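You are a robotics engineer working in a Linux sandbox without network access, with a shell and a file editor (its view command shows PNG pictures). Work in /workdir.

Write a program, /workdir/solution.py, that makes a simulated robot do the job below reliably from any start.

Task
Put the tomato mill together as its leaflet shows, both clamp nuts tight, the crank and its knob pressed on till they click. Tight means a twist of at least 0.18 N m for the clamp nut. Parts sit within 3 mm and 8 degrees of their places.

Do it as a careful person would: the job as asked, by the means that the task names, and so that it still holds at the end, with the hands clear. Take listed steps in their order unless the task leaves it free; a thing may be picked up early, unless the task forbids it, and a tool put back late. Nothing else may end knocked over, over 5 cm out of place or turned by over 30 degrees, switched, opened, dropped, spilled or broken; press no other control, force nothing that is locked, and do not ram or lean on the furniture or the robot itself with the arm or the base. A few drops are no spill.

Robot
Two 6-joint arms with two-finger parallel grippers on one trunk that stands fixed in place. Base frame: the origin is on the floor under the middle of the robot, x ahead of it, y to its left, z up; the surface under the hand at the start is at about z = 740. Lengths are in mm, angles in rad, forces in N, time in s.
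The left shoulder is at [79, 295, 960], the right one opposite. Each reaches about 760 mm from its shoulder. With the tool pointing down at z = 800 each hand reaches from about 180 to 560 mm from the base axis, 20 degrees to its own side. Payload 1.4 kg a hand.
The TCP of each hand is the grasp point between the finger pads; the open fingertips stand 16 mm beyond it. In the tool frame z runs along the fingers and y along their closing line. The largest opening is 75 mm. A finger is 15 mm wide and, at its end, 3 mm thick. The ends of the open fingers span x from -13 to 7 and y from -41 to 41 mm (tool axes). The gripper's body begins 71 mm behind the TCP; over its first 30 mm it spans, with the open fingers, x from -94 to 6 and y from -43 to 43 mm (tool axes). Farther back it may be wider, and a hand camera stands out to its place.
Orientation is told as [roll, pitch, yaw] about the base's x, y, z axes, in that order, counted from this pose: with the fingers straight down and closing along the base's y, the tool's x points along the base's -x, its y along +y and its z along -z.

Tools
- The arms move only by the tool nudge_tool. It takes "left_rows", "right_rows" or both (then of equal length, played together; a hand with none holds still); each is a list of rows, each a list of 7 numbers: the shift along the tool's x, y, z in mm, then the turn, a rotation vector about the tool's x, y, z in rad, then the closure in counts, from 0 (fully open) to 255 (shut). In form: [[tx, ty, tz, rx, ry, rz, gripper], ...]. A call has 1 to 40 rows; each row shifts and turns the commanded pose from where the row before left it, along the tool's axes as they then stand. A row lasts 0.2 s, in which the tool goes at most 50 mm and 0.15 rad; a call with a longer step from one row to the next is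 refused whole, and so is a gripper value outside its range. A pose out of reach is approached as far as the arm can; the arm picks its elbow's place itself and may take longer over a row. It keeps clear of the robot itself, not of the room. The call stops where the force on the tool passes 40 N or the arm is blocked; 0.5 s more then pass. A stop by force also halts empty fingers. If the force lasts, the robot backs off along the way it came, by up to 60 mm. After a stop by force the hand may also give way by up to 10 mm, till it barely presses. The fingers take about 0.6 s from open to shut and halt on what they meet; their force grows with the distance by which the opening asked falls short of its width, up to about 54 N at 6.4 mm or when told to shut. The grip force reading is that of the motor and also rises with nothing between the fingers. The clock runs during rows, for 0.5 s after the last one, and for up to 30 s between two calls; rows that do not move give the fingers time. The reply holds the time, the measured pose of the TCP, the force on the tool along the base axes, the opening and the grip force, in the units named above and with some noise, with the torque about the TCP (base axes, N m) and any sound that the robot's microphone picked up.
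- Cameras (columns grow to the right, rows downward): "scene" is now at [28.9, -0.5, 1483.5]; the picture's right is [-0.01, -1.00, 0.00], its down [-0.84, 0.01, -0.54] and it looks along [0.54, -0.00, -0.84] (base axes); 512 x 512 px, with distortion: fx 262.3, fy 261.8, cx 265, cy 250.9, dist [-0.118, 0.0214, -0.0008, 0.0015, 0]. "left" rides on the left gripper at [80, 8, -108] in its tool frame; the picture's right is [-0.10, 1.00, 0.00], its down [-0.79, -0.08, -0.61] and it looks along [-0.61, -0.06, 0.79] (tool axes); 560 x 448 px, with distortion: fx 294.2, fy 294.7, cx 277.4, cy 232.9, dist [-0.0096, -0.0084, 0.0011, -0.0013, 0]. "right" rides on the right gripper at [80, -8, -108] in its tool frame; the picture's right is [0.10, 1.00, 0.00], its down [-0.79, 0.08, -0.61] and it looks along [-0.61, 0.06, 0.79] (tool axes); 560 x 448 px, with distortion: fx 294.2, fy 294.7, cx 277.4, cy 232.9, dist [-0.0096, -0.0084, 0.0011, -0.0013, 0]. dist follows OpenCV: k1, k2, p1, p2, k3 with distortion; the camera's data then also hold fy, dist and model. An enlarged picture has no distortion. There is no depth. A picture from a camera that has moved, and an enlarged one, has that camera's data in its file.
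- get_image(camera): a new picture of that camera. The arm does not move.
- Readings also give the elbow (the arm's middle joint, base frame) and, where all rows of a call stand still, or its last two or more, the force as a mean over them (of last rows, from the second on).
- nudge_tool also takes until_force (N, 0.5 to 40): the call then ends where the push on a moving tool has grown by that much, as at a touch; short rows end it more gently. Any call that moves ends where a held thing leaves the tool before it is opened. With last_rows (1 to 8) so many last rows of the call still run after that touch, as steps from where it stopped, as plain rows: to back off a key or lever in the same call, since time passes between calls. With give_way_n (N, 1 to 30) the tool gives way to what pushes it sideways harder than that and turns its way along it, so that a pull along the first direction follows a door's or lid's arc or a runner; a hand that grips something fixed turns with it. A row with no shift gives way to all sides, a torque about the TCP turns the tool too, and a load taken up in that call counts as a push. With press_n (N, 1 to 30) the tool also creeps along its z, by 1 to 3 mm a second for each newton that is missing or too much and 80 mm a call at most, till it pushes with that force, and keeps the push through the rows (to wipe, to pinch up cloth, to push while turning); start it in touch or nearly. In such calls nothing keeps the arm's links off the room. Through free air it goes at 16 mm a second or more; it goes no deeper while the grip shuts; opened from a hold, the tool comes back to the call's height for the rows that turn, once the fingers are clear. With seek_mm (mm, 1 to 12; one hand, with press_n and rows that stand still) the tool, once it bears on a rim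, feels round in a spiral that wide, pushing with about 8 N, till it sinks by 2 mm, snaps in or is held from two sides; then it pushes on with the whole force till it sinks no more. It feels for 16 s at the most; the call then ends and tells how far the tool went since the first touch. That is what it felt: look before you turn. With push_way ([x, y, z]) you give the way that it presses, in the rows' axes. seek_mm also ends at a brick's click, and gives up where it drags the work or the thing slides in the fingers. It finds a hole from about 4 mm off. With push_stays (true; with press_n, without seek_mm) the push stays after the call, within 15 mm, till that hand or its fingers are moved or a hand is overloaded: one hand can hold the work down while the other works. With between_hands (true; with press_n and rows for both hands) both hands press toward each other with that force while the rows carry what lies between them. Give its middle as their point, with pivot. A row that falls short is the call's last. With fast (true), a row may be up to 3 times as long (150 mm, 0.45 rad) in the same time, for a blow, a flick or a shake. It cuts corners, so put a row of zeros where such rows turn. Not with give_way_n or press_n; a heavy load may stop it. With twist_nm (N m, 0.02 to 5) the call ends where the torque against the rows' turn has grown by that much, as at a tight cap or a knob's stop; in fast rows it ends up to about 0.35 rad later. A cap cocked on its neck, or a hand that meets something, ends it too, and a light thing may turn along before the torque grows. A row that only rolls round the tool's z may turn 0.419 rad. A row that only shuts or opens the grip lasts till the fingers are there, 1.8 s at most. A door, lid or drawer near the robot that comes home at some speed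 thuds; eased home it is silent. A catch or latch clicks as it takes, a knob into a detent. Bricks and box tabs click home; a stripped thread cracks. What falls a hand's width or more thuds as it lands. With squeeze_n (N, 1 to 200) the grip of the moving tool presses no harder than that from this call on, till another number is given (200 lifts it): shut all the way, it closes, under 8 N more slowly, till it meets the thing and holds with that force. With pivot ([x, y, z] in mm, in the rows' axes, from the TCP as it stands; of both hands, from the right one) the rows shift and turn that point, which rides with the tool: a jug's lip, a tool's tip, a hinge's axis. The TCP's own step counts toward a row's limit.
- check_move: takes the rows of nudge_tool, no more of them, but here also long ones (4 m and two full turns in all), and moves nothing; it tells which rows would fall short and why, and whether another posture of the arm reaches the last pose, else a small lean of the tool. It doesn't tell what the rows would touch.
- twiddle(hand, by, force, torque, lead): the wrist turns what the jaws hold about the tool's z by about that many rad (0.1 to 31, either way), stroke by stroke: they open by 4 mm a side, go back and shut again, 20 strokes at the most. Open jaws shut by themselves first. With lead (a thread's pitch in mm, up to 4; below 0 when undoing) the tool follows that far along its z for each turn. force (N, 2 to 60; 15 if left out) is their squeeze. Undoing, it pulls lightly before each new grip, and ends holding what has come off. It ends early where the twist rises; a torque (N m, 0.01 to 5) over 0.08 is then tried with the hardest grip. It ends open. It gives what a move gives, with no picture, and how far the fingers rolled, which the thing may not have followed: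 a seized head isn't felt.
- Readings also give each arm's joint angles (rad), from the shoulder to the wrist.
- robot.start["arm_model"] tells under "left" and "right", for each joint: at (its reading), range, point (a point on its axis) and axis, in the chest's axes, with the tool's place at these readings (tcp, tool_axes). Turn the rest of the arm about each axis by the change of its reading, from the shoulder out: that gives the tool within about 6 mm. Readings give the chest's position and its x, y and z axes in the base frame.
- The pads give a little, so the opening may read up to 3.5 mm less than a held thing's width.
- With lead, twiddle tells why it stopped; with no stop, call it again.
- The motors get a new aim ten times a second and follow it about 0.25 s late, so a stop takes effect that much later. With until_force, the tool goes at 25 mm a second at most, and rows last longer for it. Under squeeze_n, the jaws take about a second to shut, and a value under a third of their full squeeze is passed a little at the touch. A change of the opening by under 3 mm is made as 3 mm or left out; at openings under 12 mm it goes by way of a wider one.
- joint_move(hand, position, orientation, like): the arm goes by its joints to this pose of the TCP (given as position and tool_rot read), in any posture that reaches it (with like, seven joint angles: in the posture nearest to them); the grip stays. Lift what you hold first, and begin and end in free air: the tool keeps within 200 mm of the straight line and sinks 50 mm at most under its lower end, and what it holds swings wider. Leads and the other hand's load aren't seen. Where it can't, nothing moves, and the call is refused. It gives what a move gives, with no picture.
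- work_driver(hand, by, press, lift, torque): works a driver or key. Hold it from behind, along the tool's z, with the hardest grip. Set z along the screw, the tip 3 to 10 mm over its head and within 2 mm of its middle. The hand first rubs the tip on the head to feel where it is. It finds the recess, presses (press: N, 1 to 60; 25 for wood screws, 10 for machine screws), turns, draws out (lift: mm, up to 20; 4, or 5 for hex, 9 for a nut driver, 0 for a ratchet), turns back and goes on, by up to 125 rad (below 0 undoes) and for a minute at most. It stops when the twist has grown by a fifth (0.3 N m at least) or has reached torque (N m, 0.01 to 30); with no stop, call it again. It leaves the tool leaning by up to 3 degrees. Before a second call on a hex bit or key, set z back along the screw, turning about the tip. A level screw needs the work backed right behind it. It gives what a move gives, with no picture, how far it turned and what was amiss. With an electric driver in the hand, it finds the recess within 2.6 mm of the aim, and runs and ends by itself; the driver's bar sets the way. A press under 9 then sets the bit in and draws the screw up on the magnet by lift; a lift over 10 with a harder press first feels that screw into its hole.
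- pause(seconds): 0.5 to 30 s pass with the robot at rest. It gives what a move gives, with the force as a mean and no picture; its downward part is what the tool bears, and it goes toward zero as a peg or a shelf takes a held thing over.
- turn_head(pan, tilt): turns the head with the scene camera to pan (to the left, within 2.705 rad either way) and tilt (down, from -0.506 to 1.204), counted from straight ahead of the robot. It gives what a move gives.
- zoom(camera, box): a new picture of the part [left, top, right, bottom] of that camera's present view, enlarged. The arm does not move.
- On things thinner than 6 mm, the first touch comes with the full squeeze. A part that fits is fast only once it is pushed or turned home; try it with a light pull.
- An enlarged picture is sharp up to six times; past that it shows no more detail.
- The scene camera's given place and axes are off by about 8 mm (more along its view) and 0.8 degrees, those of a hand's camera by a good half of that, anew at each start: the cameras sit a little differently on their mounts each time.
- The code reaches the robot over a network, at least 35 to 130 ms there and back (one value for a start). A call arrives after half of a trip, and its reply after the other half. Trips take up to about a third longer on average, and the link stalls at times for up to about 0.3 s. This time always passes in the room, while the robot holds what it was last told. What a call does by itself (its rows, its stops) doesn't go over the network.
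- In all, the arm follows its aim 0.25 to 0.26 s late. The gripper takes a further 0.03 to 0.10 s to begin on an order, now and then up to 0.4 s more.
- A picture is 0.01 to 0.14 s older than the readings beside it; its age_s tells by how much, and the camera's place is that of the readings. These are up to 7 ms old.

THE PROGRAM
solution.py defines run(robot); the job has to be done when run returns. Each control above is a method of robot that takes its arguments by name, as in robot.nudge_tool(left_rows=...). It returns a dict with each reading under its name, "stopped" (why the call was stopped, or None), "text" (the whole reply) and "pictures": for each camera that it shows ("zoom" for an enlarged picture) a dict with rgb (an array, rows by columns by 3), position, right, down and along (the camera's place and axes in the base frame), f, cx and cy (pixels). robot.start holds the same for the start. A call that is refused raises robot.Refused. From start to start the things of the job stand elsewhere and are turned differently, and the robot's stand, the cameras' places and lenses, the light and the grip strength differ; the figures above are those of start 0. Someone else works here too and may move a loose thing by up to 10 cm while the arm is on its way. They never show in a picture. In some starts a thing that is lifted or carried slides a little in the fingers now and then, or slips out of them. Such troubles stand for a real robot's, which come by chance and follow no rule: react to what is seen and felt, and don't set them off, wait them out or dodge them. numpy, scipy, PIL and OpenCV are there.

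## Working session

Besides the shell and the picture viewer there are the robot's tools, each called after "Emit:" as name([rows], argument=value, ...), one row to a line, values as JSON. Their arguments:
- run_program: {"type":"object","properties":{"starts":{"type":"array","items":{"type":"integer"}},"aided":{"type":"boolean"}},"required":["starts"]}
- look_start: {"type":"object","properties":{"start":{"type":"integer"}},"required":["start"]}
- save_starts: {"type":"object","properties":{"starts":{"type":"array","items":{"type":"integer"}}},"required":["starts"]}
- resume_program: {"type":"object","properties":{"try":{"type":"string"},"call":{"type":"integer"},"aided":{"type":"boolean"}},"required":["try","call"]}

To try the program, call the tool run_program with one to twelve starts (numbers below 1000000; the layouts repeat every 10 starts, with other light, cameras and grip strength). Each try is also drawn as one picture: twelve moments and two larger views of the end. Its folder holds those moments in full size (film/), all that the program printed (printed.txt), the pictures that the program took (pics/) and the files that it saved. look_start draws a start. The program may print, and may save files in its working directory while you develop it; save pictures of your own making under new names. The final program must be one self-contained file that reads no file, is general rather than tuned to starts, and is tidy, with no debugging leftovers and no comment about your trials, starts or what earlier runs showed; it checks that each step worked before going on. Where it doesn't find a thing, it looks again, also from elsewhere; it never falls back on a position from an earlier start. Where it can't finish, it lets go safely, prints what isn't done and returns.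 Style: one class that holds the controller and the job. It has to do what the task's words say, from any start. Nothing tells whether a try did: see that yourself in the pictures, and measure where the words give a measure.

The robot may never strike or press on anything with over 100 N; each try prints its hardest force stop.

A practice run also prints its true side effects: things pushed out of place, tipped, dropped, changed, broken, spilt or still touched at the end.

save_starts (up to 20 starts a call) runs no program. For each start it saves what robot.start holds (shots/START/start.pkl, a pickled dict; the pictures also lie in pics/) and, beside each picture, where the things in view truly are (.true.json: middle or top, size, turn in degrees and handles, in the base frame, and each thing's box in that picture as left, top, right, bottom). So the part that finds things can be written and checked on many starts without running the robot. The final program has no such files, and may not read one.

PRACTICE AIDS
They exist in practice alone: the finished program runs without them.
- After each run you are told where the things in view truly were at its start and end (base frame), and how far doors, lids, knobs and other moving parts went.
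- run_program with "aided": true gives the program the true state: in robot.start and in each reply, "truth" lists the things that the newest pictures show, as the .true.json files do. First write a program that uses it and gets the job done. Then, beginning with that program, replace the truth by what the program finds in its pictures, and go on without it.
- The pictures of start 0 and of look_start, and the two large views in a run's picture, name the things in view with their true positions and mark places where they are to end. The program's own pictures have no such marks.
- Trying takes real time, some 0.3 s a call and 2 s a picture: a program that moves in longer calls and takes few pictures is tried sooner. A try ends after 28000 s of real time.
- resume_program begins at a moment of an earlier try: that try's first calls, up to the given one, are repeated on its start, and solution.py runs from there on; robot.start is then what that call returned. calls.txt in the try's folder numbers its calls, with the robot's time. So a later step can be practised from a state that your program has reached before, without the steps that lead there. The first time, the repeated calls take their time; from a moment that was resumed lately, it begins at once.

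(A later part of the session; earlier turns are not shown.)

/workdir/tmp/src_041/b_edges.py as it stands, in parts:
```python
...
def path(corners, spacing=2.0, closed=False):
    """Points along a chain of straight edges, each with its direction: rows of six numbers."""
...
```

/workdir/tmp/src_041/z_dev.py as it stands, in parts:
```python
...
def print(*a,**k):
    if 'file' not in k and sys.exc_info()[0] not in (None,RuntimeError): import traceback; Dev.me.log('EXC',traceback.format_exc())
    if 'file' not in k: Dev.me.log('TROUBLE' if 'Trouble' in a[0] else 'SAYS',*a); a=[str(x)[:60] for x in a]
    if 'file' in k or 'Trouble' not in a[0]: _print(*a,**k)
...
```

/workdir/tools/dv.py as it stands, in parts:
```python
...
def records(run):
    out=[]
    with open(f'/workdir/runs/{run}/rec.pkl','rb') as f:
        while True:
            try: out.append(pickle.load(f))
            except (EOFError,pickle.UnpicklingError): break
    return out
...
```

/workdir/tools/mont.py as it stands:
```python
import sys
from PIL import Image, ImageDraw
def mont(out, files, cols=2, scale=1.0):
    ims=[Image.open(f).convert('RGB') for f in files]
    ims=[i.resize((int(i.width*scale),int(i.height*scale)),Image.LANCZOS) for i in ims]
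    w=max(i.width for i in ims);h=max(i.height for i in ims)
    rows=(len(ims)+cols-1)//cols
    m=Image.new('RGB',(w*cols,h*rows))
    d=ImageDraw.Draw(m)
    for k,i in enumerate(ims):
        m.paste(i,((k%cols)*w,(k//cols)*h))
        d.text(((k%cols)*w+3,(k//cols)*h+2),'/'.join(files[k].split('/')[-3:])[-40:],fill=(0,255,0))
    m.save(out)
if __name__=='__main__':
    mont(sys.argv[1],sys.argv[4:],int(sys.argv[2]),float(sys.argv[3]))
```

Emit:
run_program(starts=[205,207,209,202], aided=true)

```text
start 205: the program ran to its end; ended at 898 s after 588 calls; force stops 0; side effects: none; picture: runs/042_start205/film.png
truly, at the start (base frame, mm): tomato mill bowl middle [582.0, 74.0, 805.0], turned -90.0 degrees; sieve disc middle [497.0, -145.0, 751.0], turned -3.0 degrees; mill paddle middle [642.0, -142.0, 789.0], turned 105.0 degrees; bridge bar middle [528.0, -260.0, 754.0], turned 12.0 degrees; bearing bush middle [326.0, 221.0, 748.0], turned 157.0 degrees; clamp nut middle [426.0, -23.0, 747.0], turned -63.0 degrees; clamp nut middle [554.0, 261.0, 747.0], turned 21.0 degrees; mill crank middle [321.0, 142.0, 753.0], turned 41.0 degrees; crank knob middle [435.0, 239.0, 760.0], turned 33.0 degrees; wooden rest middle [528.0, -260.0, 746.0], turned 12.0 degrees; mozzarella slice middle [507.0, 378.0, 754.0], turned -90.0 degrees; mozzarella slice middle [510.0, 442.0, 754.0], turned 90.0 degrees; sausage slice middle [573.0, 378.0, 754.0], turned -53.0 degrees
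truly, at the end (base frame, mm): tomato mill bowl middle [448.0, 11.0, 805.0], turned -180.0 degrees; sieve disc middle [397.0, 11.0, 794.0], turned 15.0 degrees; mill paddle middle [397.0, 11.0, 834.0], turned 180.0 degrees; bridge bar middle [397.0, 12.0, 855.0], turned 91.0 degrees; bearing bush middle [397.0, 12.0, 858.0], turned 138.0 degrees; clamp nut middle [398.0, -86.0, 865.0], turned 170.0 degrees; clamp nut middle [397.0, 108.0, 865.0], turned -76.0 degrees; mill crank middle [370.0, 11.0, 883.0], turned -179.0 degrees; crank knob middle [341.0, 10.0, 896.0], turned -7.0 degrees; mozzarella slice middle [510.0, 442.0, 754.0], turned 90.0 degrees; mozzarella slice middle [507.0, 378.0, 754.0], turned -90.0 degrees; tomato half middle [576.0, 442.0, 756.0], turned 127.0 degrees; sausage slice middle [573.0, 378.0, 754.0], turned -53.0 degrees; wooden rest middle [528.0, -260.0, 746.0], turned 12.0 degrees; prep board middle [607.0, 410.0, 744.0], turned -90.0 degrees
The tomato mill is assembled.

start 207: the program ran to its end; ended at 932 s after 613 calls; force stops 0; side effects: none; picture: runs/042_start207/film.png
truly, at the start (base frame, mm): tomato mill bowl middle [532.0, 74.0, 805.0], turned -90.0 degrees; sieve disc middle [460.0, -149.0, 751.0], turned 1.0 degrees; mill paddle middle [594.0, -140.0, 789.0], turned 94.0 degrees; bridge bar middle [503.0, -265.0, 754.0], turned -6.0 degrees; bearing bush middle [330.0, 104.0, 748.0], turned -74.0 degrees; clamp nut middle [645.0, 276.0, 747.0], turned -99.0 degrees; clamp nut middle [575.0, 254.0, 747.0], turned 171.0 degrees; mill crank middle [464.0, 294.0, 753.0], turned -28.0 degrees; crank knob middle [375.0, 231.0, 760.0], turned 8.0 degrees; wooden rest middle [503.0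, -265.0, 746.0], turned -6.0 degrees; mozzarella slice middle [457.0, 378.0, 754.0], turned -90.0 degrees; mozzarella slice middle [460.0, 442.0, 754.0], turned 90.0 degrees; tomato half middle [526.0, 442.0, 756.0], turned 127.0 degrees
truly, at the end (base frame, mm): tomato mill bowl middle [454.0, -3.0, 805.0], turned 178.0 degrees; sieve disc middle [403.0, -1.0, 794.0], turned 75.0 degrees; mill paddle middle [404.0, -2.0, 834.0], turned 177.0 degrees; bridge bar middle [404.0, -2.0, 855.0], turned 89.0 degrees; bearing bush middle [403.0, -1.0, 858.0], turned -73.0 degrees; clamp nut middle [401.0, -98.0, 865.0], turned 91.0 degrees; clamp nut middle [406.0, 96.0, 865.0], turned -15.0 degrees; mill crank middle [376.0, 0.0, 883.0], turned 177.0 degrees; crank knob middle [348.0, 2.0, 896.0], turned -33.0 degrees; mozzarella slice middle [460.0, 442.0, 754.0], turned 90.0 degrees; mozzarella slice middle [457.0, 378.0, 754.0], turned -90.0 degrees; tomato half middle [526.0, 442.0, 756.0], turned 127.0 degrees; sausage slice middle [523.0, 378.0, 754.0], turned -53.0 degrees; prep board middle [557.0, 410.0, 744.0], turned -90.0 degrees; tomato half middle [592.0, 442.0, 756.0], turned 164.0 degrees; wooden rest middle [503.0, -265.0, 746.0], turned -6.0 degrees
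The tomato mill is assembled.

start 209: the program ran to its end; ended at 1171 s after 801 calls; force stops 0; side effects: none; picture: runs/042_start209/film.png
truly, at the start (base frame, mm): tomato mill bowl middle [532.0, 24.0, 805.0], turned -90.0 degrees; sieve disc middle [343.0, -8.0, 751.0], turned -178.0 degrees; mill paddle middle [525.0, -206.0, 789.0], turned -8.0 degrees; bridge bar middle [496.0, -324.0, 754.0], turned -3.0 degrees; bearing bush middle [388.0, 170.0, 748.0], turned -128.0 degrees; clamp nut middle [624.0, 254.0, 747.0], turned 15.0 degrees; clamp nut middle [339.0, 222.0, 747.0], turned -80.0 degrees; mill crank middle [463.0, 213.0, 753.0], turned -29.0 degrees; crank knob middle [622.0, -160.0, 760.0], turned -121.0 degrees; mozzarella slice middle [460.0, 392.0, 754.0], turned 90.0 degrees; mozzarella slice middle [457.0, 328.0, 754.0], turned -90.0 degrees; tomato half middle [526.0, 392.0, 756.0], turned 127.0 degrees; sausage slice middle [523.0, 328.0, 754.0], turned -53.0 degrees; prep board middle [557.0, 360.0, 744.0], turned -90.0 degrees; wooden rest middle [496.0, -324.0, 746.0], turned -3.0 degrees; pizza base middle [557.0, 615.0, 761.0], turned -90.0 degrees
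truly, at the end (base frame, mm): tomato mill bowl middle [447.0, 16.0, 805.0], turned 180.0 degrees; sieve disc middle [395.0, 16.0, 794.0], turned 142.0 degrees; mill paddle middle [395.0, 16.0, 834.0], turned 0.0 degrees; bridge bar middle [396.0, 15.0, 855.0], turned 90.0 degrees; bearing bush middle [395.0, 16.0, 858.0], turned -126.0 degrees; clamp nut middle [396.0, -81.0, 865.0], turned -166.0 degrees; clamp nut middle [396.0, 113.0, 865.0], turned 121.0 degrees; mill crank middle [368.0, 16.0, 883.0], turned 180.0 degrees; crank knob middle [339.0, 16.0, 896.0], turned -84.0 degrees; mozzarella slice middle [460.0, 392.0, 754.0], turned 90.0 degrees; mozzarella slice middle [457.0, 328.0, 754.0], turned -90.0 degrees; wooden rest middle [496.0, -324.0, 746.0], turned -3.0 degrees; tomato half middle [526.0, 392.0, 756.0], turned 127.0 degrees; sausage slice middle [523.0, 328.0, 754.0], turned -53.0 degrees; prep board middle [557.0, 360.0, 744.0], turned -90.0 degrees; tomato half middle [592.0, 392.0, 756.0], turned 164.0 degrees
The tomato mill is assembled.

start 202: the program ran to its end; ended at 1021 s after 693 calls; force stops 0; side effects: none; picture: runs/042_start202/film.png
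truly, at the start (base frame, mm): tomato mill bowl middle [588.0, -84.0, 805.0], turned -86.0 degrees; sieve disc middle [398.0, -288.0, 751.0], turned 98.0 degrees; mill paddle middle [599.0, -290.0, 789.0], turned -1.0 degrees; bridge bar middle [541.0, -385.0, 754.0], turned -1.0 degrees; bearing bush middle [378.0, -44.0, 748.0], turned 45.0 degrees; clamp nut middle [309.0, -75.0, 747.0], turned 28.0 degrees; clamp nut middle [475.0, 127.0, 747.0], turned 161.0 degrees; mill crank middle [618.0, 132.0, 753.0], turned -30.0 degrees; crank knob middle [374.0, 198.0, 760.0], turned 27.0 degrees; mozzarella slice middle [460.0, 292.0, 754.0], turned 90.0 degrees; mozzarella slice middle [457.0, 228.0, 754.0], turned -90.0 degrees; tomato half middle [526.0, 292.0, 756.0], turned 127.0 degrees; sausage slice middle [523.0, 228.0, 754.0], turned -53.0 degrees; prep board middle [557.0, 260.0, 744.0], turned -90.0 degrees; tomato half middle [592.0, 292.0, 756.0], turned 164.0 degrees; sausage slice middle [589.0, 228.0, 754.0], turned -16.0 degrees
truly, at the end (base frame, mm): tomato mill bowl middle [453.0, -5.0, 805.0], turned 179.0 degrees; sieve disc middle [402.0, -4.0, 794.0], turned 139.0 degrees; mill paddle middle [403.0, -4.0, 834.0], turned -1.0 degrees; bridge bar middle [403.0, -4.0, 855.0], turned 89.0 degrees; bearing bush middle [402.0, -4.0, 858.0], turned 33.0 degrees; clamp nut middle [401.0, -101.0, 865.0], turned -4.0 degrees; clamp nut middle [405.0, 93.0, 865.0], turned 1.0 degrees; mill crank middle [375.0, -4.0, 883.0], turned -180.0 degrees; crank knob middle [347.0, -4.0, 896.0], turned -3.0 degrees; mozzarella slice middle [460.0, 292.0, 754.0], turned 90.0 degrees; mozzarella slice middle [457.0, 228.0, 754.0], turned -90.0 degrees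; pizza base middle [557.0, 515.0, 761.0], turned -90.0 degrees; tomato half middle [526.0, 292.0, 756.0], turned 127.0 degrees; round board middle [557.0, 515.0, 746.0], turned 90.0 degrees; wooden rest middle [541.0, -385.0, 746.0], turned -1.0 degrees; sausage slice middle [523.0, 228.0, 754.0], turned -53.0 degrees
The tomato mill is assembled.
```

```bash
cd /workdir; tools/t 042; for s in 205 207 209 202; do echo == $s; grep -v "nudge_tool$\|zoom$\|get_image$" runs/041_start$s/calls.txt | cut -c1-160 | head -20; done; ls runs/041_start207/pics | wc -l
```

```text
042_start202 | 42 nutR !!45 the nut isn't where it was.!! | 56 bushR | 78 PULL | 90 PULL | 107 discR -1 ok | 135 paddleR -0 ok | 169 barR -0 ok | 206 bushR 8 s1+ -0 ok | 246 nutR !!256 the fingers missed the nut.!! | 271 nutR | 293 nutR 6 T T T ok 40.4 !!438 the nut isn't to be found.!! | 466 nutL 5 T T T ok 40.6 | 582 crankL | 601 crankL 14 s2+ 1 snap ok | 650 knobL 1 snap ok END t1021 r2355
042_start205 | 42 nutR | 65 PULL | 81 discR -1 ok | 115 paddleR !!126 SLIP!! | 141 paddleR 19 s1+ -2 ok | 180 barR 1 ok | 219 bushL 9 s2+ 1 ok | 256 nutR 12 s1+ 6 T T T ok 40.4 | 390 nutL 6 T T T ok 40.7 | 500 crankL 14 s1+ 2 snap ok | 542 knobL 2 snap ok END t898 r2123
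042_start207 | 42 discR !!45 the disc isn't where it was.!! | 60 discR | 85 PULL | 103 discR 0 ok | 134 paddleR -0 ok | 168 barR 15 s2+ -1 ok | 211 bushL 9 s3+ 1 ok | 251 nutL | 269 nutL 6 T T T ok 41.0 | 392 nutL | 408 nutR 6 T T T ok 40.7 | 531 crankL 1 snap ok | 572 knobL 2 snap ok END t932 r2267
042_start209 | 42 discR | 63 PULL | 75 discR 0 ok | 103 paddleR 0 ok | 137 barR 9 s2+ -0 ok | 180 bushL 8 s2+ 4 ok | 219 nutL | 236 nutL 6 T T T ok 40.5 | 352 nutL | 368 nutR 12 s1+ 7 T T T ok 40.6 | 491 crankL 2 snap ok | 532 knobR | 548 knobR 20 s3- 20 s3- 20 s3- 20 s3- 21 s3- 20 s3- 20 s3- 20 s3- 20 s3- !!720 the knob won't go down to its seat.!! | 737 knobR 21 s3- 21 s3+ 1 snap ok END t1171 r2774
== 205
1 1.1 s turn_head
== 207
1 1.2 s turn_head
== 209
1 1.2 s turn_head
== 202
1 1.2 s turn_head
196
```

```bash
cd /workdir && W=150 tools/l 042_start209 530 585 | grep -v " mv1 " | head -70; cat tools/fits.py
```

```text
530 t813 mv2 l [391.3 14.7 937.2] y-120.2 l0.1 lag [0.1 -0.1 1.6] F [-0.6 1.1 -0.9] Fm [] w 34.6 
531 t813 fit track_mill [393.5 16.6 740.7] y-0.1 l0.0 share 0.37 n885
531 t813 fit crank [392.8 17.3 869.7] y-176.3 l0.0 share 0.43 n158
531 t813 IN BOWL crank [-0.7 -0.7 129.0] y-86.0 l0.0 seat [-2.0 1.5 129.0] y-90.4 l0.0 turned 0.0
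532 t813 TRUTH bowl [447 16] y180 t0 z[740 870]; crank [368 18] y177 t0 z[869 896];
532 t813 STATE crank call 532
532 t813 PICK knob right [621.1 -162.6 740.0] y90.0 l0.0 tool [617.5 -163.3 778.1] y10.0 l30.0 goal [420.0 -220.0 740.0] y90.0 l0.0 cost 12.0
533 t820 mv24 l [250.9 449.4 999.4] y29.6 l0.4 lag [-0.9 0.6 0.6] F [1.1 0.3 0.6] Fm [] w 34.6 
534 t821 grip r [254.4 -451.9 999.6] y-29.4 l0.2 lag [-0.7 1.8 0.5] F [0.9 -0.8 1.1] Fm [1.0 -0.4 0.4] w 49.6 
535 t826 mv21 r [618.5 -166.4 840.2] y9.8 l30.2 lag [-1.0 3.1 -3.0] F [4.4 1.5 -0.9] Fm [] w 49.6 
536 t826 learn (42, '[0.01 -1.17 -0.56 -0.08 0.18 0.00]')
536 t826 fit knob [622.0 -159.9 740.0] y90.0 l0.0 share 0.77 n115
537 t828 mv4 r [619.1 -159.7 804.3] y10.1 l30.2 lag [-1.7 1.1 -3.2] F [2.0 0.9 1.1] Fm [] w 49.6 
538 t830 mv4 r [618.1 -159.7 779.7] y10.1 l29.9 lag [-1.4 0.3 -3.3] F [0.0 -0.6 -0.6] Fm [] w 49.6 
540 t832 grip r [618.0 -160.4 777.8] y10.0 l30.0 lag [-1.0 0.2 -2.8] F [1.5 -0.9 1.8] Fm [-0.5 -0.4 1.2] w 26.3 
541 t834 mv6 r [615.5 -161.4 814.1] y10.1 l29.1 lag [2.5 1.0 8.7] F [-0.2 0.5 -1.2] Fm [] w 26.3 
542 t836 mv10 r [415.8 -221.4 819.7] y10.0 l29.4 lag [0.2 0.7 3.0] F [0.8 1.0 -0.7] Fm [] w 26.3 
543 t836 fit knob [16.4 0.4 34.2] y98.7 l150.5 share 0.88 n112
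543 t836 hold change [1.00 0.38 -0.52 -0.04 -0.51 0.00]
544 t838 mv5 r [417.8 -220.4 784.0] y10.1 l30.3 lag [-0.2 0.3 -1.3] F [0.1 0.5 1.1] Fm [] w 26.3 
545 t839 mv4 r [416.8 -221.1 776.7] y10.0 l29.8 lag [0.5 0.5 -3.2] F [-1.8 0.0 3.9] Fm [] w 26.3 
547 t841 grip r [417.0 -221.3 777.1] y10.0 l29.8 lag [-0.2 0.3 -0.4] F [0.6 0.0 0.0] Fm [0.3 0.3 0.2] w 42.3 
548 t842 mv3 r [414.5 -221.3 807.3] y10.1 l29.6 lag [2.1 0.5 3.1] F [0.7 -0.7 -1.3] Fm [] w 42.3 
548 t842 PICK knob right [419.5 -220.2 740.0] y90.0 l0.0 tool [418.3 -220.4 778.1] y10.0 l15.0 goal [337.0 13.7 875.7] y129.7 l0.0 cost 6.0
549 t843 grip r [414.5 -221.0 807.2] y10.1 l29.6 lag [2.1 0.2 3.2] F [-0.1 0.3 -0.5] Fm [0.6 0.1 -0.6] w 50.3 
550 t845 mv5 r [418.0 -220.5 837.4] y10.2 l15.6 lag [0.3 0.1 -0.3] F [-1.4 0.5 -1.1] Fm [] w 50.3 
551 t845 learn (30, '[0.08 0.53 -0.06 0.01 0.02 0.00]')
551 t845 fit knob [420.0 -220.1 740.0] y90.0 l0.0 share 0.59 n108
552 t846 mv3 r [418.9 -219.6 804.8] y10.2 l14.9 lag [0.2 -0.5 -2.0] F [-2.5 -0.8 0.6] Fm [] w 50.3 
553 t848 mv4 r [420.4 -220.7 780.0] y9.9 l14.8 lag [-1.5 -0.1 -2.3] F [-1.0 0.9 1.2] Fm [] w 50.3 
558 t852 grip r [417.8 -220.2 777.3] y9.8 l14.9 lag [2.6 0.7 2.6] F [0.3 0.2 0.1] Fm [0.8 0.5 -0.1] w 26.5 
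559 t854 mv6 r [416.2 -220.9 818.0] y9.8 l14.6 lag [1.7 0.7 4.4] F [0.7 0.2 -0.9] Fm [] w 26.5 
560 t857 mv15 r [335.5 9.4 971.9] y49.1 l15.4 lag [0.1 2.7 0.2] F [-2.3 -2.0 -2.9] Fm [] w 26.5 
561 t857 fit track_mill [394.2 17.0 740.7] y-0.1 l0.0 share 0.43 n884
562 t857 fit knob [7.4 0.3 36.5] y99.5 l165.5 share 0.85 n111
562 t857 hold change [-0.06 0.31 -0.14 0.01 -0.41 0.00]
562 t857 fit hover [333.8 15.8 896.7] y-0.0 l0.0 share 0.32 n45
562 t857 fit hover [337.7 14.1 896.7] y-0.0 l0.0 share 0.29 n188
563 t859 mv3 r [336.3 12.7 947.9] y49.5 l14.4 lag [0.3 1.7 -2.9] F [0.6 0.5 1.2] Fm [] w 26.5 
564 t860 mv2 r [336.7 12.5 936.8] y49.5 l14.3 lag [0.1 1.7 -1.7] F [1.2 -0.4 1.4] Fm [] w 26.5 
565 t860 fit take_aim [337.9 13.9 875.7] y0.0 l0.0 share 0.35 n150
565 t860 AIM change [0.36 -0.24] height 23.9
571 t865 SUNK knob height 20.5 miss [-0.2 -0.6 -20.5 -0.4 0.2 -0.1]
572 t869 mv17 r [336.3 11.7 933.5] y49.2 l14.9 lag [-3.0 -3.5 -8.8] F [1.9 2.6 5.3] Fm [] w 26.5 
573 t873 mv17 r [335.0 11.5 933.4] y49.3 l14.7 lag [-1.7 -3.3 -8.7] F [0.8 1.5 5.0] Fm [] w 26.5 
574 t877 mv17 r [335.5 10.9 933.6] y49.2 l14.7 lag [-2.2 -2.8 -8.9] F [0.3 2.0 4.5] Fm [] w 26.5 
575 t878 STIR 3 False height 21.0
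576 t879 mv2 r [334.5 11.5 940.7] y49.5 l14.6 lag [2.4 0.7 2.2] F [-3.3 -3.1 -2.0] Fm [] w 26.5 
577 t879 fit take_aim [338.3 14.1 875.7] y0.0 l0.0 share 0.33 n158
577 t879 AIM change [0.40 0.24] height 27.8
# tools/fits.py run [first last] [size] : overlays of logged fits
import sys; sys.path.insert(0,'/workdir/tools')
from dv import *
def fits(run):
    out=[]
    with open(f'/workdir/runs/{run}/fits.pkl','rb') as f:
        while True:
            try: out.append(pickle.load(f))
            except (EOFError,pickle.UnpicklingError): break
    return out
def overlay(rgb,P,size,crop=True,margin=30):
    H,W=rgb.shape[:2]
    A=np.vstack(P) if P else np.zeros((0,2)); A=A[(A>0).all(1)&(A<[W,H]).all(1)]
    if not len(A) or not crop: lo,hi=np.zeros(2),np.array([W,H],float)
    else: lo,hi=np.maximum(A.min(0)-margin,0),np.minimum(A.max(0)+margin,[W,H])
    k=size/(hi-lo).max(); o=(lo+hi)/2-size/2/k
    im=cv2.warpAffine(rgb,np.array([[k,0,-o[0]*k],[0,k,-o[1]*k]]),(size,size),flags=cv2.INTER_CUBIC if k>1 else cv2.INTER_LINEAR)
    for p,col in zip(P,[(0,255,0),(0,120,255),(255,255,0),(255,0,255),(0,255,255)]*5):
        for u in (p-o)*k:
            if np.abs(u).max()<1e4: cv2.circle(im,(int(u[0]*16),int(u[1]*16)),10,col,-1,cv2.LINE_AA,4)
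    return im
if __name__=='__main__':
    run=sys.argv[1]; R=records(run); F=fits(run); opt=dict(a.split('=') for a in sys.argv[2:] if '=' in a); sel=[a for a in sys.argv[2:] if '=' not in a]
    calls=[]
    for a in sel:
        if '-' in a: lo,hi=map(int,a.split('-')); calls+=[c for c in range(lo,min(hi+1,len(R))) if R[c][2]['pictures']]
        else: calls.append(int(a))
    if not sel: calls=sorted({f['call'] for f in F})
    size=int(opt.get('s',330)); ims=[]
    for c in calls:
        fs=[f for f in F if f['call']==c]
        ims.append(label(overlay(pic(R[c][2])['rgb'],[f['px'] for f in fs] if opt.get('o','1')=='1' else [],size,opt.get('crop','1')=='1'),f"{c} "+' '.join('%s %.2f'%(f['name'],f['share']) for f in fs)))
    save(ims,min(len(ims),int(opt.get('c',4))))
```

```bash
cd /workdir && W=150 tools/l 042_start209 586 801 | grep "fit \|SUNK\|TRUTH\|AIM" | cut -c1-110 | head -70; python3 tools/fits.py 042_start209 562 565 s=600 c=2
```

```text
589 t888 SUNK knob height 20.4 miss [-0.3 -0.2 -20.4 -0.1 0.0 0.1]
595 t902 fit take_aim [339.0 13.2 875.7] y-0.0 l0.0 share 0.32 n156
595 t902 AIM change [0.84 -2.40] height 28.1
606 t911 SUNK knob height 20.3 miss [-0.1 -0.6 -20.3 -0.3 -0.0 0.0]
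613 t926 fit track_mill [394.7 16.2 740.7] y-0.0 l0.0 share 0.41 n877
614 t926 fit knob [7.4 0.3 36.5] y99.5 l165.8 share 0.86 n111
614 t926 fit hover [341.0 11.6 896.7] y0.0 l0.0 share 0.32 n45
614 t926 fit hover [337.9 13.5 896.7] y-0.0 l0.0 share 0.30 n188
617 t929 fit take_aim [337.5 14.0 875.7] y0.0 l0.0 share 0.36 n146
617 t929 AIM change [0.34 1.74] height 23.3
625 t935 SUNK knob height 20.2 miss [-0.4 -0.1 -20.2 -0.2 0.2 0.1]
631 t949 fit take_aim [337.5 13.5 875.7] y-0.0 l0.0 share 0.30 n163
631 t949 AIM change [0.00 0.00] height 28.9
642 t958 SUNK knob height 20.7 miss [0.3 -0.7 -20.7 -0.4 0.1 0.0]
648 t972 fit take_aim [338.4 12.2 875.7] y-0.0 l0.0 share 0.32 n163
648 t972 AIM change [1.30 -3.80] height 29.4
660 t981 SUNK knob height 20.3 miss [0.2 -0.9 -20.3 -0.3 -0.1 0.0]
667 t997 fit track_mill [395.3 15.4 740.7] y-0.2 l0.0 share 0.42 n875
668 t997 fit knob [7.3 0.3 36.5] y99.5 l166.0 share 0.87 n111
668 t997 fit hover [340.9 10.4 896.7] y0.0 l0.0 share 0.32 n45
668 t997 fit hover [337.8 12.6 896.7] y-0.0 l0.0 share 0.30 n188
671 t999 fit take_aim [337.2 13.9 875.7] y0.0 l0.0 share 0.33 n154
671 t999 AIM change [-1.82 2.50] height 24.3
678 t1005 SUNK knob height 20.0 miss [0.2 -1.5 -20.0 -0.7 0.3 0.1]
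684 t1019 fit take_aim [338.8 12.5 875.7] y-0.0 l0.0 share 0.35 n150
684 t1019 AIM change [1.26 -4.19] height 27.7
697 t1029 SUNK knob height 20.5 miss [-0.4 -1.0 -20.5 -0.7 0.1 0.1]
703 t1043 fit take_aim [339.7 12.6 875.7] y-0.0 l0.0 share 0.31 n154
703 t1043 AIM change [2.97 1.96] height 27.8
715 t1052 SUNK knob height 20.3 miss [-0.1 -0.7 -20.3 -0.6 0.2 0.0]
721 t1067 TRUTH bowl [447 16] y180 t0 z[740 870]; disc [395 16] y141 t0 z[783 806]; paddle [395 16] y-2 t0 z[7
725 t1073 fit knob [7.3 0.4 36.4] y99.5 l166.1 share 0.91 n111
740 t1091 fit knob [419.3 -219.2 740.0] y90.0 l0.0 share 0.62 n109
747 t1102 fit track_mill [394.0 17.0 740.7] y0.1 l0.0 share 0.39 n876
748 t1102 fit knob [7.6 0.8 37.2] y99.7 l165.4 share 0.86 n111
748 t1102 fit hover [336.5 19.5 896.7] y0.0 l0.0 share 0.75 n45
748 t1102 fit hover [337.0 13.4 896.7] y0.0 l0.0 share 0.30 n188
751 t1105 fit take_aim [335.9 18.5 875.7] y-0.0 l0.0 share 0.31 n176
751 t1105 AIM change [-2.00 -0.37] height 25.8
756 t1109 SUNK knob height 20.7 miss [-0.6 0.0 -20.7 -0.2 0.3 0.2]
762 t1123 fit take_aim [337.1 18.6 875.7] y-0.0 l0.0 share 0.35 n175
762 t1123 AIM change [3.26 -1.81] height 28.5
773 t1132 SUNK knob height 20.7 miss [0.1 -0.4 -20.7 -0.2 0.1 -0.1]
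782 t1148 SUNK knob height 1.0 miss [0.2 0.3 -1.0 0.1 0.2 -0.0]
794 t1162 fit track_mill [394.2 17.0 740.7] y-0.1 l0.0 share 0.44 n1163
794 t1162 fit knob [337.3 17.6 875.7] y129.9 l0.0 share 0.72 n110
795 t1162 TRUTH bowl [447 16] y180 t0 z[740 870]; knob [339 16] y-84 t0 z[876 916];
796 t1162 TRUTH bowl [447 16] y180 t0 z[740 870]; disc [395 16] y142 t0 z[783 806]; paddle [395 16] y0 t0 z[78
801 t1171 TRUTH bowl [447 16] y180 t0 z[740 870]; disc [395 16] y142 t0 z[783 806]; paddle [395 16] y0 t0 z[78
```

View /workdir/tmp/a.png

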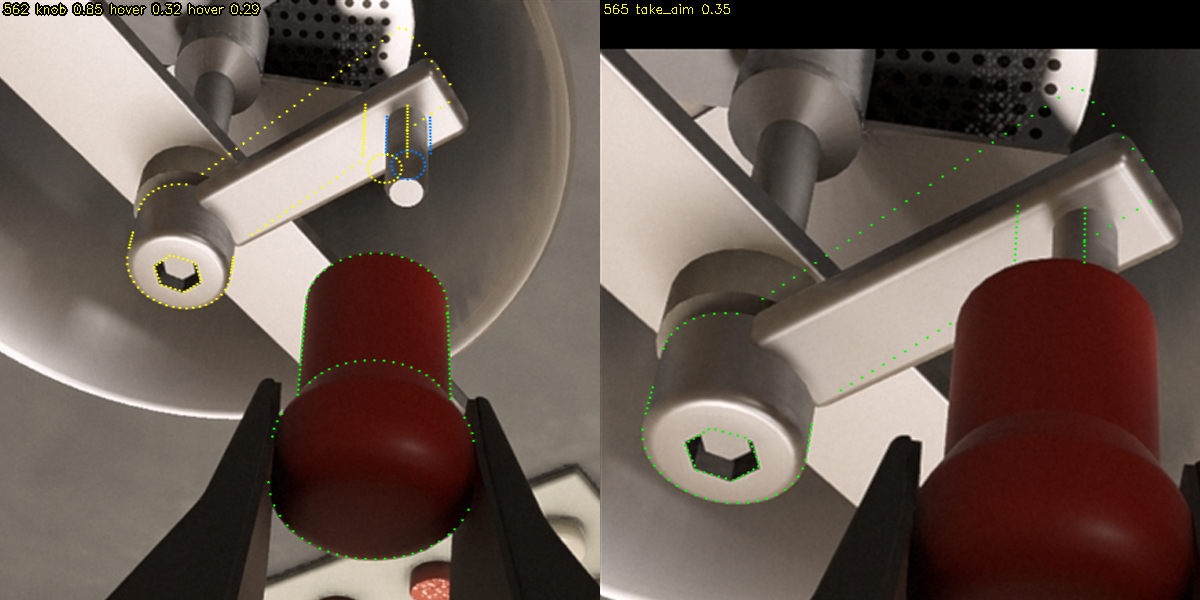

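```bash
cd /workdir && W=160 tools/l 042_start202 240 293 | grep -v " mv\| learn\|grip " | cut -c1-260; echo; W=400 tools/l 042_start202 410 470 | grep "SURVEY\|FOUND\|TRUTH\|TROUBLE\|PICK"; W=400 tools/l 042_start202 0 110 | grep "SURVEY\|FOUND\|TRUTH\|TROUBLE\|PICK"; python3 tools/fits.py 042_start209 531 s=700 c=1
```

```text
241 t351 fit track_mill [403.3 -0.2 740.7] y-0.5 l0.0 share 0.37 n740
241 t351 fit bush [403.9 -0.8 850.2] y111.1 l0.0 share 0.71 n97
241 t351 IN BOWL bush [0.7 0.5 109.5] y-160.1 l0.0 seat [0.4 0.6 109.5] y-160.0 l0.0 turned 0.0
242 t351 TRUTH bowl [458 -3] y-179 t0 z[740 870]; bush [407 -5] y43 t0 z[850 867];
242 t351 STATE bush call 242
246 t356 FOUND nut 1 [200 290 -63 27] [243.9 -17.7 740.0] y75.5 l0.0 lie 0 [(0.94, 0)]
246 t356 fit nut [243.9 -17.7 740.0] y75.5 l0.0 share 0.63 n185
246 t356 PICK nut 1 right [243.9 -17.7 740.0] y75.5 l0.0 tool [244.8 -18.6 760.6] y135.5 l15.0 goal [300.0 -160.0 740.0] y-14.5 l0.0 cost 28.3
249 t365 fit nut [245.3 -18.6 740.0] y75.2 l0.0 share 0.56 n185
256 t371 TROUBLE Trouble: the fingers missed the nut.
257 t371 TRUTH bowl [458 -3] y-179 t0 z[740 870]; disc [407 -4] y140 t0 z[783 806]; paddle [407 -5] y1 t0 z[786 883]; bar [407 -5] y91 t0 z[853 858]; bush [407 
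257 t371 STATE rec257 call 257
267 t382 SURVEY bowl [403.6 0.5 740.7] y-88.6 l0.0; disc [404.1 0.4 783.7] y131.5 l0.0; paddle [402.9 -0.1 786.7] y3.9 l0.0; bar [404.2 0.1 853.2] y-88.5 l0.0; 
271 t396 FOUND nut 1 [200 290 -63 27] [244.2 -17.7 740.0] y75.6 l0.0 lie 0 [(0.92, 0)]
271 t396 fit nut [244.2 -17.7 740.0] y75.6 l0.0 share 0.61 n185
271 t396 PICK nut 1 right [244.2 -17.7 740.0] y75.6 l0.0 tool [244.9 -19.2 760.8] y-64.4 l20.0 goal [280.0 -160.0 740.0] y115.6 l0.0 cost 37.4
274 t407 fit nut [245.0 -18.7 740.0] y75.4 l0.0 share 0.54 n182
284 t420 fit nut [-5.5 0.3 19.7] y41.2 l159.9 share 0.86 n178
284 t420 hold change [0.45 0.27 -0.27 0.09 -0.36 -0.52]
293 t432 FOUND nut 1 [233 323 -205 -115] [281.2 -157.3 740.0] y70.9 l0.0 lie 0 [(0.93, 0)]
293 t432 fit nut [281.2 -157.3 740.0] y70.9 l0.0 share 0.60 n184
293 t432 PICK nut 1 right [281.2 -157.3 740.0] y70.9 l0.0 tool [281.2 -157.3 759.5] y-39.1 l0.0 goal [406.0 -96.5 858.2] y141.4 l0.0 cost 17.8

411 t620 TRUTH bowl [456 -7] y-180 t0 z[740 870]; nut [405 -104] y-3 t0 z[858 873]; nut [475 127] y161 t0 z[740 755];
416 t630 FOUND nut 2 [544 634 -440 -350] None lie 0 []
420 t634 FOUND nut 2 [447 537 -442 -352] None lie 0 []
424 t637 FOUND nut 2 [492 582 -433 -343] None lie 0 []
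428 t643 FOUND nut 2 [185 275 -74 16] None lie 0 []
433 t653 FOUND nut 2 [442 622 -33 147] None lie 0 []
438 t664 FOUND nut 2 [442 622 -153 27] None lie 0 []
438 t664 TROUBLE Trouble: the nut isn't to be found.
439 t664 TRUTH bowl [456 -7] y-180 t0 z[740 870]; disc [405 -7] y140 t0 z[783 806]; paddle [404 -8] y0 t0 z[786 883]; bar [405 -7] y90 t0 z[853 858]; bush [404 -8] y43 t0 z[850 867]; nut [405 -104] y-3 t0 z[858 873]; nut [475 127] y161 t0 z[740 755]; crank [618 132] y-30 t0 z[740 767]; knob [374 198] y27 t0 z[740 780];
449 t673 SURVEY bowl [401.8 -2.4 740.7] y-88.9 l0.0; disc [402.2 -2.5 783.7] y131.2 l0.0; paddle [401.1 -3.1 786.7] y3.6 l0.0; bar [401.6 -3.5 853.2] y-88.8 l0.0; bush [402.3 -3.1 850.2] y111.0 l0.0; nut 1 [403.5 -99.6 858.2] y-137.8 l0.0; nut 2 None; crank [588.5 153.3 740.0] y-29.3 l0.0; knob [367.4 202.4 740.0] y90.0 l0.0; fresh [590 -396] [492 -397] [537 -388]
453 t687 FOUND nut 2 [545 635 -441 -351] None lie 0 []
457 t691 FOUND nut 2 [447 537 -442 -352] None lie 0 []
461 t694 FOUND nut 2 [492 582 -433 -343] None lie 0 []
466 t704 FOUND nut 2 [442 622 -32 148] [470.4 131.4 740.0] y71.6 l0.0 lie 0 [(0.91, 0)]
466 t704 PICK nut 2 left [470.4 131.4 740.0] y71.6 l0.0 tool [470.4 131.4 759.5] y-18.4 l0.0 goal [400.0 94.5 858.2] y61.1 l0.0 cost 19.2
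10 t5 SURVEY bowl [591.3 -127.5 740.7] y4.8 l0.0; disc [398.9 -285.2 740.0] y90.0 l0.0; paddle [601.5 -284.1 740.0] y-179.3 l0.0; bar [545.4 -381.3 752.0] y0.3 l0.0; bush [374.8 -39.3 740.0] y90.0 l0.0; nut 1 [305.5 -71.8 740.0] y75.0 l0.0; nut 2 [470.0 134.9 740.0] y71.8 l0.0; crank [588.9 155.8 740.0] y-29.5 l0.0; knob [366.6 205.6 740.0] y90.0 l0.0; fresh
42 t80 SURVEY bowl [588.3 -127.9 740.7] y4.4 l0.0; disc [398.5 -283.1 740.0] y90.0 l0.0; paddle [598.8 -282.9 740.0] y0.5 l0.0; bar [543.0 -378.6 752.0] y-0.0 l0.0; bush [375.1 -40.1 740.0] y90.0 l0.0; nut 1 [306.4 -72.0 740.0] y74.4 l0.0; nut 2 [469.9 131.6 740.0] y71.7 l0.0; crank [587.6 152.0 740.0] y-29.3 l0.0; knob [367.5 201.6 740.0] y90.0 l0.0; fresh
42 t80 PICK nut 1 right [306.4 -72.0 740.0] y74.4 l0.0 tool [306.4 -72.0 759.5] y44.4 l0.0 goal [280.0 -180.0 740.0] y64.4 l0.0 cost 0.0
45 t105 TROUBLE Trouble: the nut isn't where it was.
46 t105 TRUTH bowl [588 -84] y-86 t0 z[740 870]; disc [398 -288] y98 t0 z[740 763]; paddle [599 -290] y-1 t0 z[740 837]; bar [541 -385] y-1 t0 z[752 757]; bush [378 -44] y45 t0 z[740 757]; nut [248 -20] y29 t0 z[740 755]; nut [475 127] y161 t0 z[740 755]; crank [618 132] y-30 t0 z[740 767]; knob [374 198] y27 t0 z[740 780];
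56 t113 SURVEY bowl [588.4 -127.9 740.7] y4.4 l0.0; disc [398.4 -283.3 740.0] y90.0 l0.0; paddle [599.0 -283.1 740.0] y0.5 l0.0; bar [543.2 -378.9 752.0] y-0.0 l0.0; bush [375.0 -40.2 740.0] y90.0 l0.0; nut 1 [244.7 -18.0 740.0] y75.9 l0.0; nut 2 [469.7 131.6 740.0] y71.6 l0.0; crank [587.6 152.1 740.0] y-29.4 l0.0; knob [367.3 201.7 740.0] y90.0 l0.0; fresh [229 -28]
56 t113 PICK bush right [375.0 -40.2 740.0] y90.0 l0.0 tool [375.0 -40.2 766.0] y40.0 l0.0 goal [320.0 -180.0 740.0] y70.0 l0.0 cost 0.0
78 t155 SURVEY bowl [588.5 -127.8 740.7] y4.4 l0.0; disc [398.6 -283.3 740.0] y90.0 l0.0; paddle [599.2 -282.9 740.0] y0.5 l0.0; bar [543.4 -378.8 752.0] y-180.0 l0.0; bush [318.8 -180.0 740.0] y90.0 l0.0; nut 1 [244.7 -18.1 740.0] y75.4 l0.0; nut 2 [469.7 131.7 740.0] y71.9 l0.0; crank [587.5 152.3 740.0] y-29.4 l0.0; knob [367.2 201.6 740.0] y90.0 l0.0; fresh [230 -30] [306 -191]
107 t216 PICK disc right [398.6 -283.3 740.0] y90.0 l0.0 tool [397.4 -283.3 766.1] y0.0 l15.0 goal [403.9 0.1 783.7] y131.1 l0.0 cost 6.4
```

View /workdir/tmp/a.png

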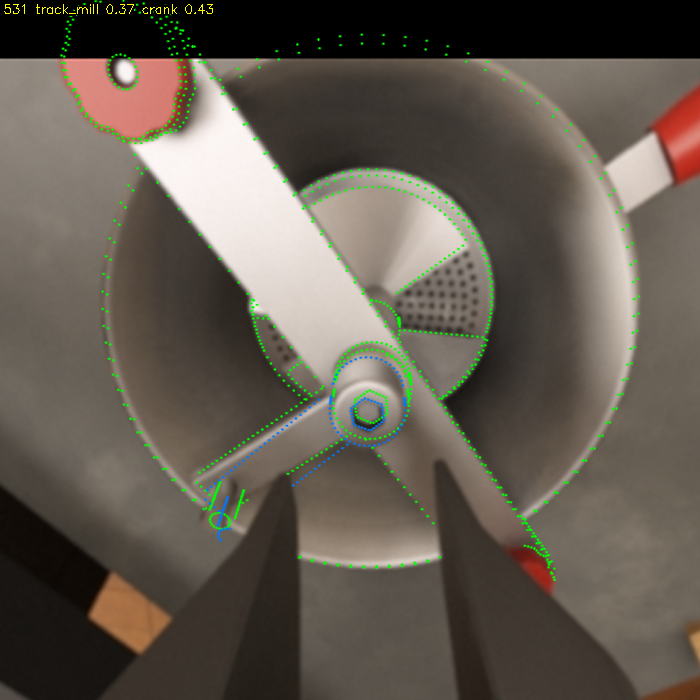

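```bash
cd /workdir && W=160 tools/l 042_start202 246 257 | grep " mv\|grip " | cut -c1-200; for s in 205 207 209; do echo == $s; ls runs/041_start$s/pics | grep png | sed 's/.png//; s/_zoom/z/; s/_left/L/; s/_right/R/; s/_scene/S/' | tr '\n' ' ' | cut -c1-900; echo; done; python3 - <<'EOF'
for s in (205,207,209):
    L=[l.split() for l in open(f'/workdir/runs/041_start{s}/calls.txt')]
    print(s,''.join({'nudge_tool':'.','zoom':'z','get_image':'G','turn_head':'h'}[l[3]] for l in L))
EOF
```

```text
247 t362 grip r [217.2 -67.8 948.5] y59.8 l10.0 lag [-1.4 -1.6 1.5] F [-0.3 1.2 -0.4] Fm [0.3 0.5 0.1] w 49.0 
248 t365 mv13 r [247.4 -17.5 814.1] y135.0 l15.0 lag [-2.6 -1.1 -2.0] F [0.6 -0.9 -0.5] Fm [] w 49.0 
250 t366 mv4 r [245.8 -18.2 790.4] y135.1 l15.0 lag [-1.5 -2.5 -14.2] F [-0.3 -0.5 1.2] Fm [] w 49.0 
251 t367 mv4 r [245.5 -19.0 789.6] y135.1 l15.0 lag [-0.8 -3.0 -41.7] F [0.5 0.6 0.1] Fm [] w 49.0 
252 t368 mv1 r [245.5 -19.0 789.6] y135.1 l15.0 lag [-0.7 -3.1 -45.7] F [-0.9 0.3 0.0] Fm [] w 49.0 
253 t369 mv1 r [245.4 -19.0 789.6] y135.1 l15.0 lag [-0.5 -3.2 -49.7] F [0.9 -0.1 0.3] Fm [] w 49.0 
254 t370 mv1 r [245.4 -19.0 789.5] y135.1 l15.0 lag [-0.4 -3.2 -53.5] F [0.2 0.2 0.9] Fm [] w 49.0 
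255 t370 mv1 r [245.4 -19.1 789.5] y135.1 l15.0 lag [-0.2 -3.2 -57.5] F [0.3 0.2 1.0] Fm [] w 49.0 
256 t371 grip r [245.0 -18.8 788.0] y135.5 l15.2 lag [0.1 -3.5 -56.0] F [0.3 0.3 -0.2] Fm [0.3 0.1 0.0] w 0.0 
== 205
000L 000R 000S 002S 006z 007z 008z 009z 010z 011z 014L 016L 019L 021L 024L 026L 030R 033R 035R 038R 040R 043R 046z 047z 048z 049z 050z 051z 055R 067z 075z 077z 078z 079z 080z 081z 085L 087L 097L 102R 116z 117z 118z 119z 120z 121z 125R 126z 129R 137R 139R 140z 143R 158R 162R 172R 175R 176z 179R 195R 198R 207R 208z 209z 212R 234R 239L 249L 250z 253z 271L 276R 286R 287z 290z 403R 408L 416L 417z 420z 524L 528L 536L 537z 541z 565L 568L 580z 581z 582z 583z 584z 585z 588L 591L 592z 595L 604z 614L 615z 618L 625z 635z 636z 637z 638z 639z 640z 643L 644z 648L 655L 656z 659z 680L 

== 207
000L 000R 000S 002S 006z 007z 008z 009z 010z 011z 014L 016L 019L 021L 024L 026L 030R 033R 035R 038R 040R 043R 046z 047z 048z 049z 050z 051z 055R 069z 070z 071z 072z 073z 074z 078L 080L 090L 095R 096z 100R 108R 110R 111z 114R 128R 131R 143R 145R 146z 150z 158z 159z 160z 161z 162z 163z 167R 178R 180R 181z 184R 198R 201R 211R 212z 213z 216R 236R 241L 248L 249z 252z 276L 279L 290z 298L 306L 307z 310z 424L 428L 439z 448R 456R 457z 460z 562R 566L 575L 576z 579z 609L 612L 621L 622z 625z 645L 

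== 209
000L 000R 000S 002S 006z 007z 008z 009z 010z 011z 014L 016L 019L 021L 024L 026L 030R 033R 035R 038R 040R 043R 046z 047z 048z 049z 050z 051z 055R 064z 072z 073z 074z 075z 076z 077z 081L 083L 092L 097R 107R 109R 110z 113R 128R 131R 138R 140R 141z 145R 160R 163R 174R 175z 176z 179R 200R 205L 215L 216z 219z 240L 244L 251z 259L 268L 269z 272z 387L 391L 399z 408R 415R 416z 419z 542R 551z 552z 553z 554z 555z 556z 560L 562L 572L 575L 577L 584L 588R 590R 602R 605R 639R 643L 650L 651z 654z 682L 686R 696z 705R 712R 713z 716z 735R 

205 hG..zzzzzz.G.G.G.G.G.G..G.G.G.G.G.G.zzzzzz..G.........z......zzzzzz..G.G.......G...G............zzzzzz..Gz..G......G.Gz..G.............G..G.........G.Gz..G..............G..G.......Gzz..G....................G...G.........Gz..z................G...G.........Gz..z.........................................................................................................G...G.......Gz..z..................................................................................................G...G.......Gz..z.......................G..G..........zzzzzz..G..Gz..G........z........Gz..G......z.........zzzzzz..Gz..G......Gz..z....................G....
207 hG..zzzzzz.G.G.G.G.G.G..G.G.G.G.G.G.zzzzzz..G..........zzzzzz..G.G.......G...Gz..G......G.Gz..G............G..G.........G.Gz...z......zzzzzz..G.........G.Gz..G............G..G........Gzz..G..................G...G......Gz..z.....................G..G.........z.......G......Gz..z...........................................................................................................G...G.........z........G......Gz..z.................................................................................................G...G.......Gz..z............................G..G........Gz..z...................G....
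209 hG..zzzzzz.G.G.G.G.G.G..G.G.G.G.G.G.zzzzzz..G......z......zzzzzz..G.G......G...G........G.Gz..G.............G..G.....G.Gz..G.............G..G.........Gzz..G...................G...G........Gz..z...................G..G......z.......G.......Gz..z...........................................................................................................G...G......z........G.....Gz..z.....................................................................................................................G........zzzzzz..G.G.........G..G.G......G...G.G..........G..G................................G...G......Gz..z..........................G...G.........z.......G......Gz..z..................G....
```

```bash
cd /workdir && python3 tools/mont.py tmp/a.png 3 0.75 runs/041_start207/pics/145_right.png runs/041_start207/pics/146_zoom.png runs/041_start207/pics/150_zoom.png runs/041_start209/pics/415_right.png runs/041_start209/pics/542_right.png runs/041_start209/pics/552_zoom.png; python3 - <<'EOF'
import sys; sys.path.insert(0,'/workdir/tools')
from dv import *
R=records('042_start202')
print(R[250][2]['text'][:700]); print(R[251][2]['text'][:700])
EOF
ls runs/041_start209/film
```

```text
time_s: 366.4
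left_position: [257.7, 451.3, 998.5]
left_tool_rot: [0.032, -0.021, 0.519]
left_ft_force: [1.4, -0.3, 0.5]
left_moment: [0.02, 0.02, 0.01]
left_gripper_width: 49.8
left_grasp_force: 0.1
left_joint angles: [-0.616, 0.058, 0.0, 1.689, 1.37, 1.599, -0.098]
left_elbow: [89.0, 320.0, 1224.0]
right_position: [248.7, -16.5, 790.0]
right_tool_rot: [-0.002, -0.265, 2.373]
right_ft_force: [-0.3, -0.5, 1.2]
right_moment: [-0.01, 0.02, -0.01]
right_gripper_width: 49.0
right_grasp_force: 0.1
right_joint angles: [0.979, 0.473, 0.0, 2.019, 0.597, 1.311, -1.386]
right_elbow: [137.8, -183.0, 1195.0]
right hand out of reach, approached as far as the arm can: row 3 (row 3: the arm would meet the 
time_s: 367.2
left_position: [257.7, 451.3, 998.5]
left_tool_rot: [0.032, -0.021, 0.519]
left_ft_force: [0.8, 0.5, 0.2]
left_moment: [-0.01, -0.01, -0.02]
left_gripper_width: 49.8
left_grasp_force: 0.0
left_joint angles: [-0.616, 0.058, 0.0, 1.689, 1.37, 1.599, -0.098]
left_elbow: [89.0, 320.0, 1224.0]
right_position: [248.3, -17.3, 789.2]
right_tool_rot: [-0.002, -0.265, 2.373]
right_ft_force: [0.5, 0.6, 0.1]
right_moment: [0.02, 0.0, -0.02]
right_gripper_width: 49.0
right_grasp_force: 0.0
right_joint angles: [0.981, 0.473, 0.0, 2.025, 0.595, 1.311, -1.386]
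right_elbow: [137.8, -183.0, 1195.0]
right hand out of reach, approached as far as the arm can: row 1 (row 1: the arm would meet the ro
00_0s.png
01_37s.png
02_81s.png
03_129s.png
04_178s.png
05_248s.png
06_319s.png
07_449s.png
08_559s.png
09_691s.png
10_957s.png
11_1054s.png
```

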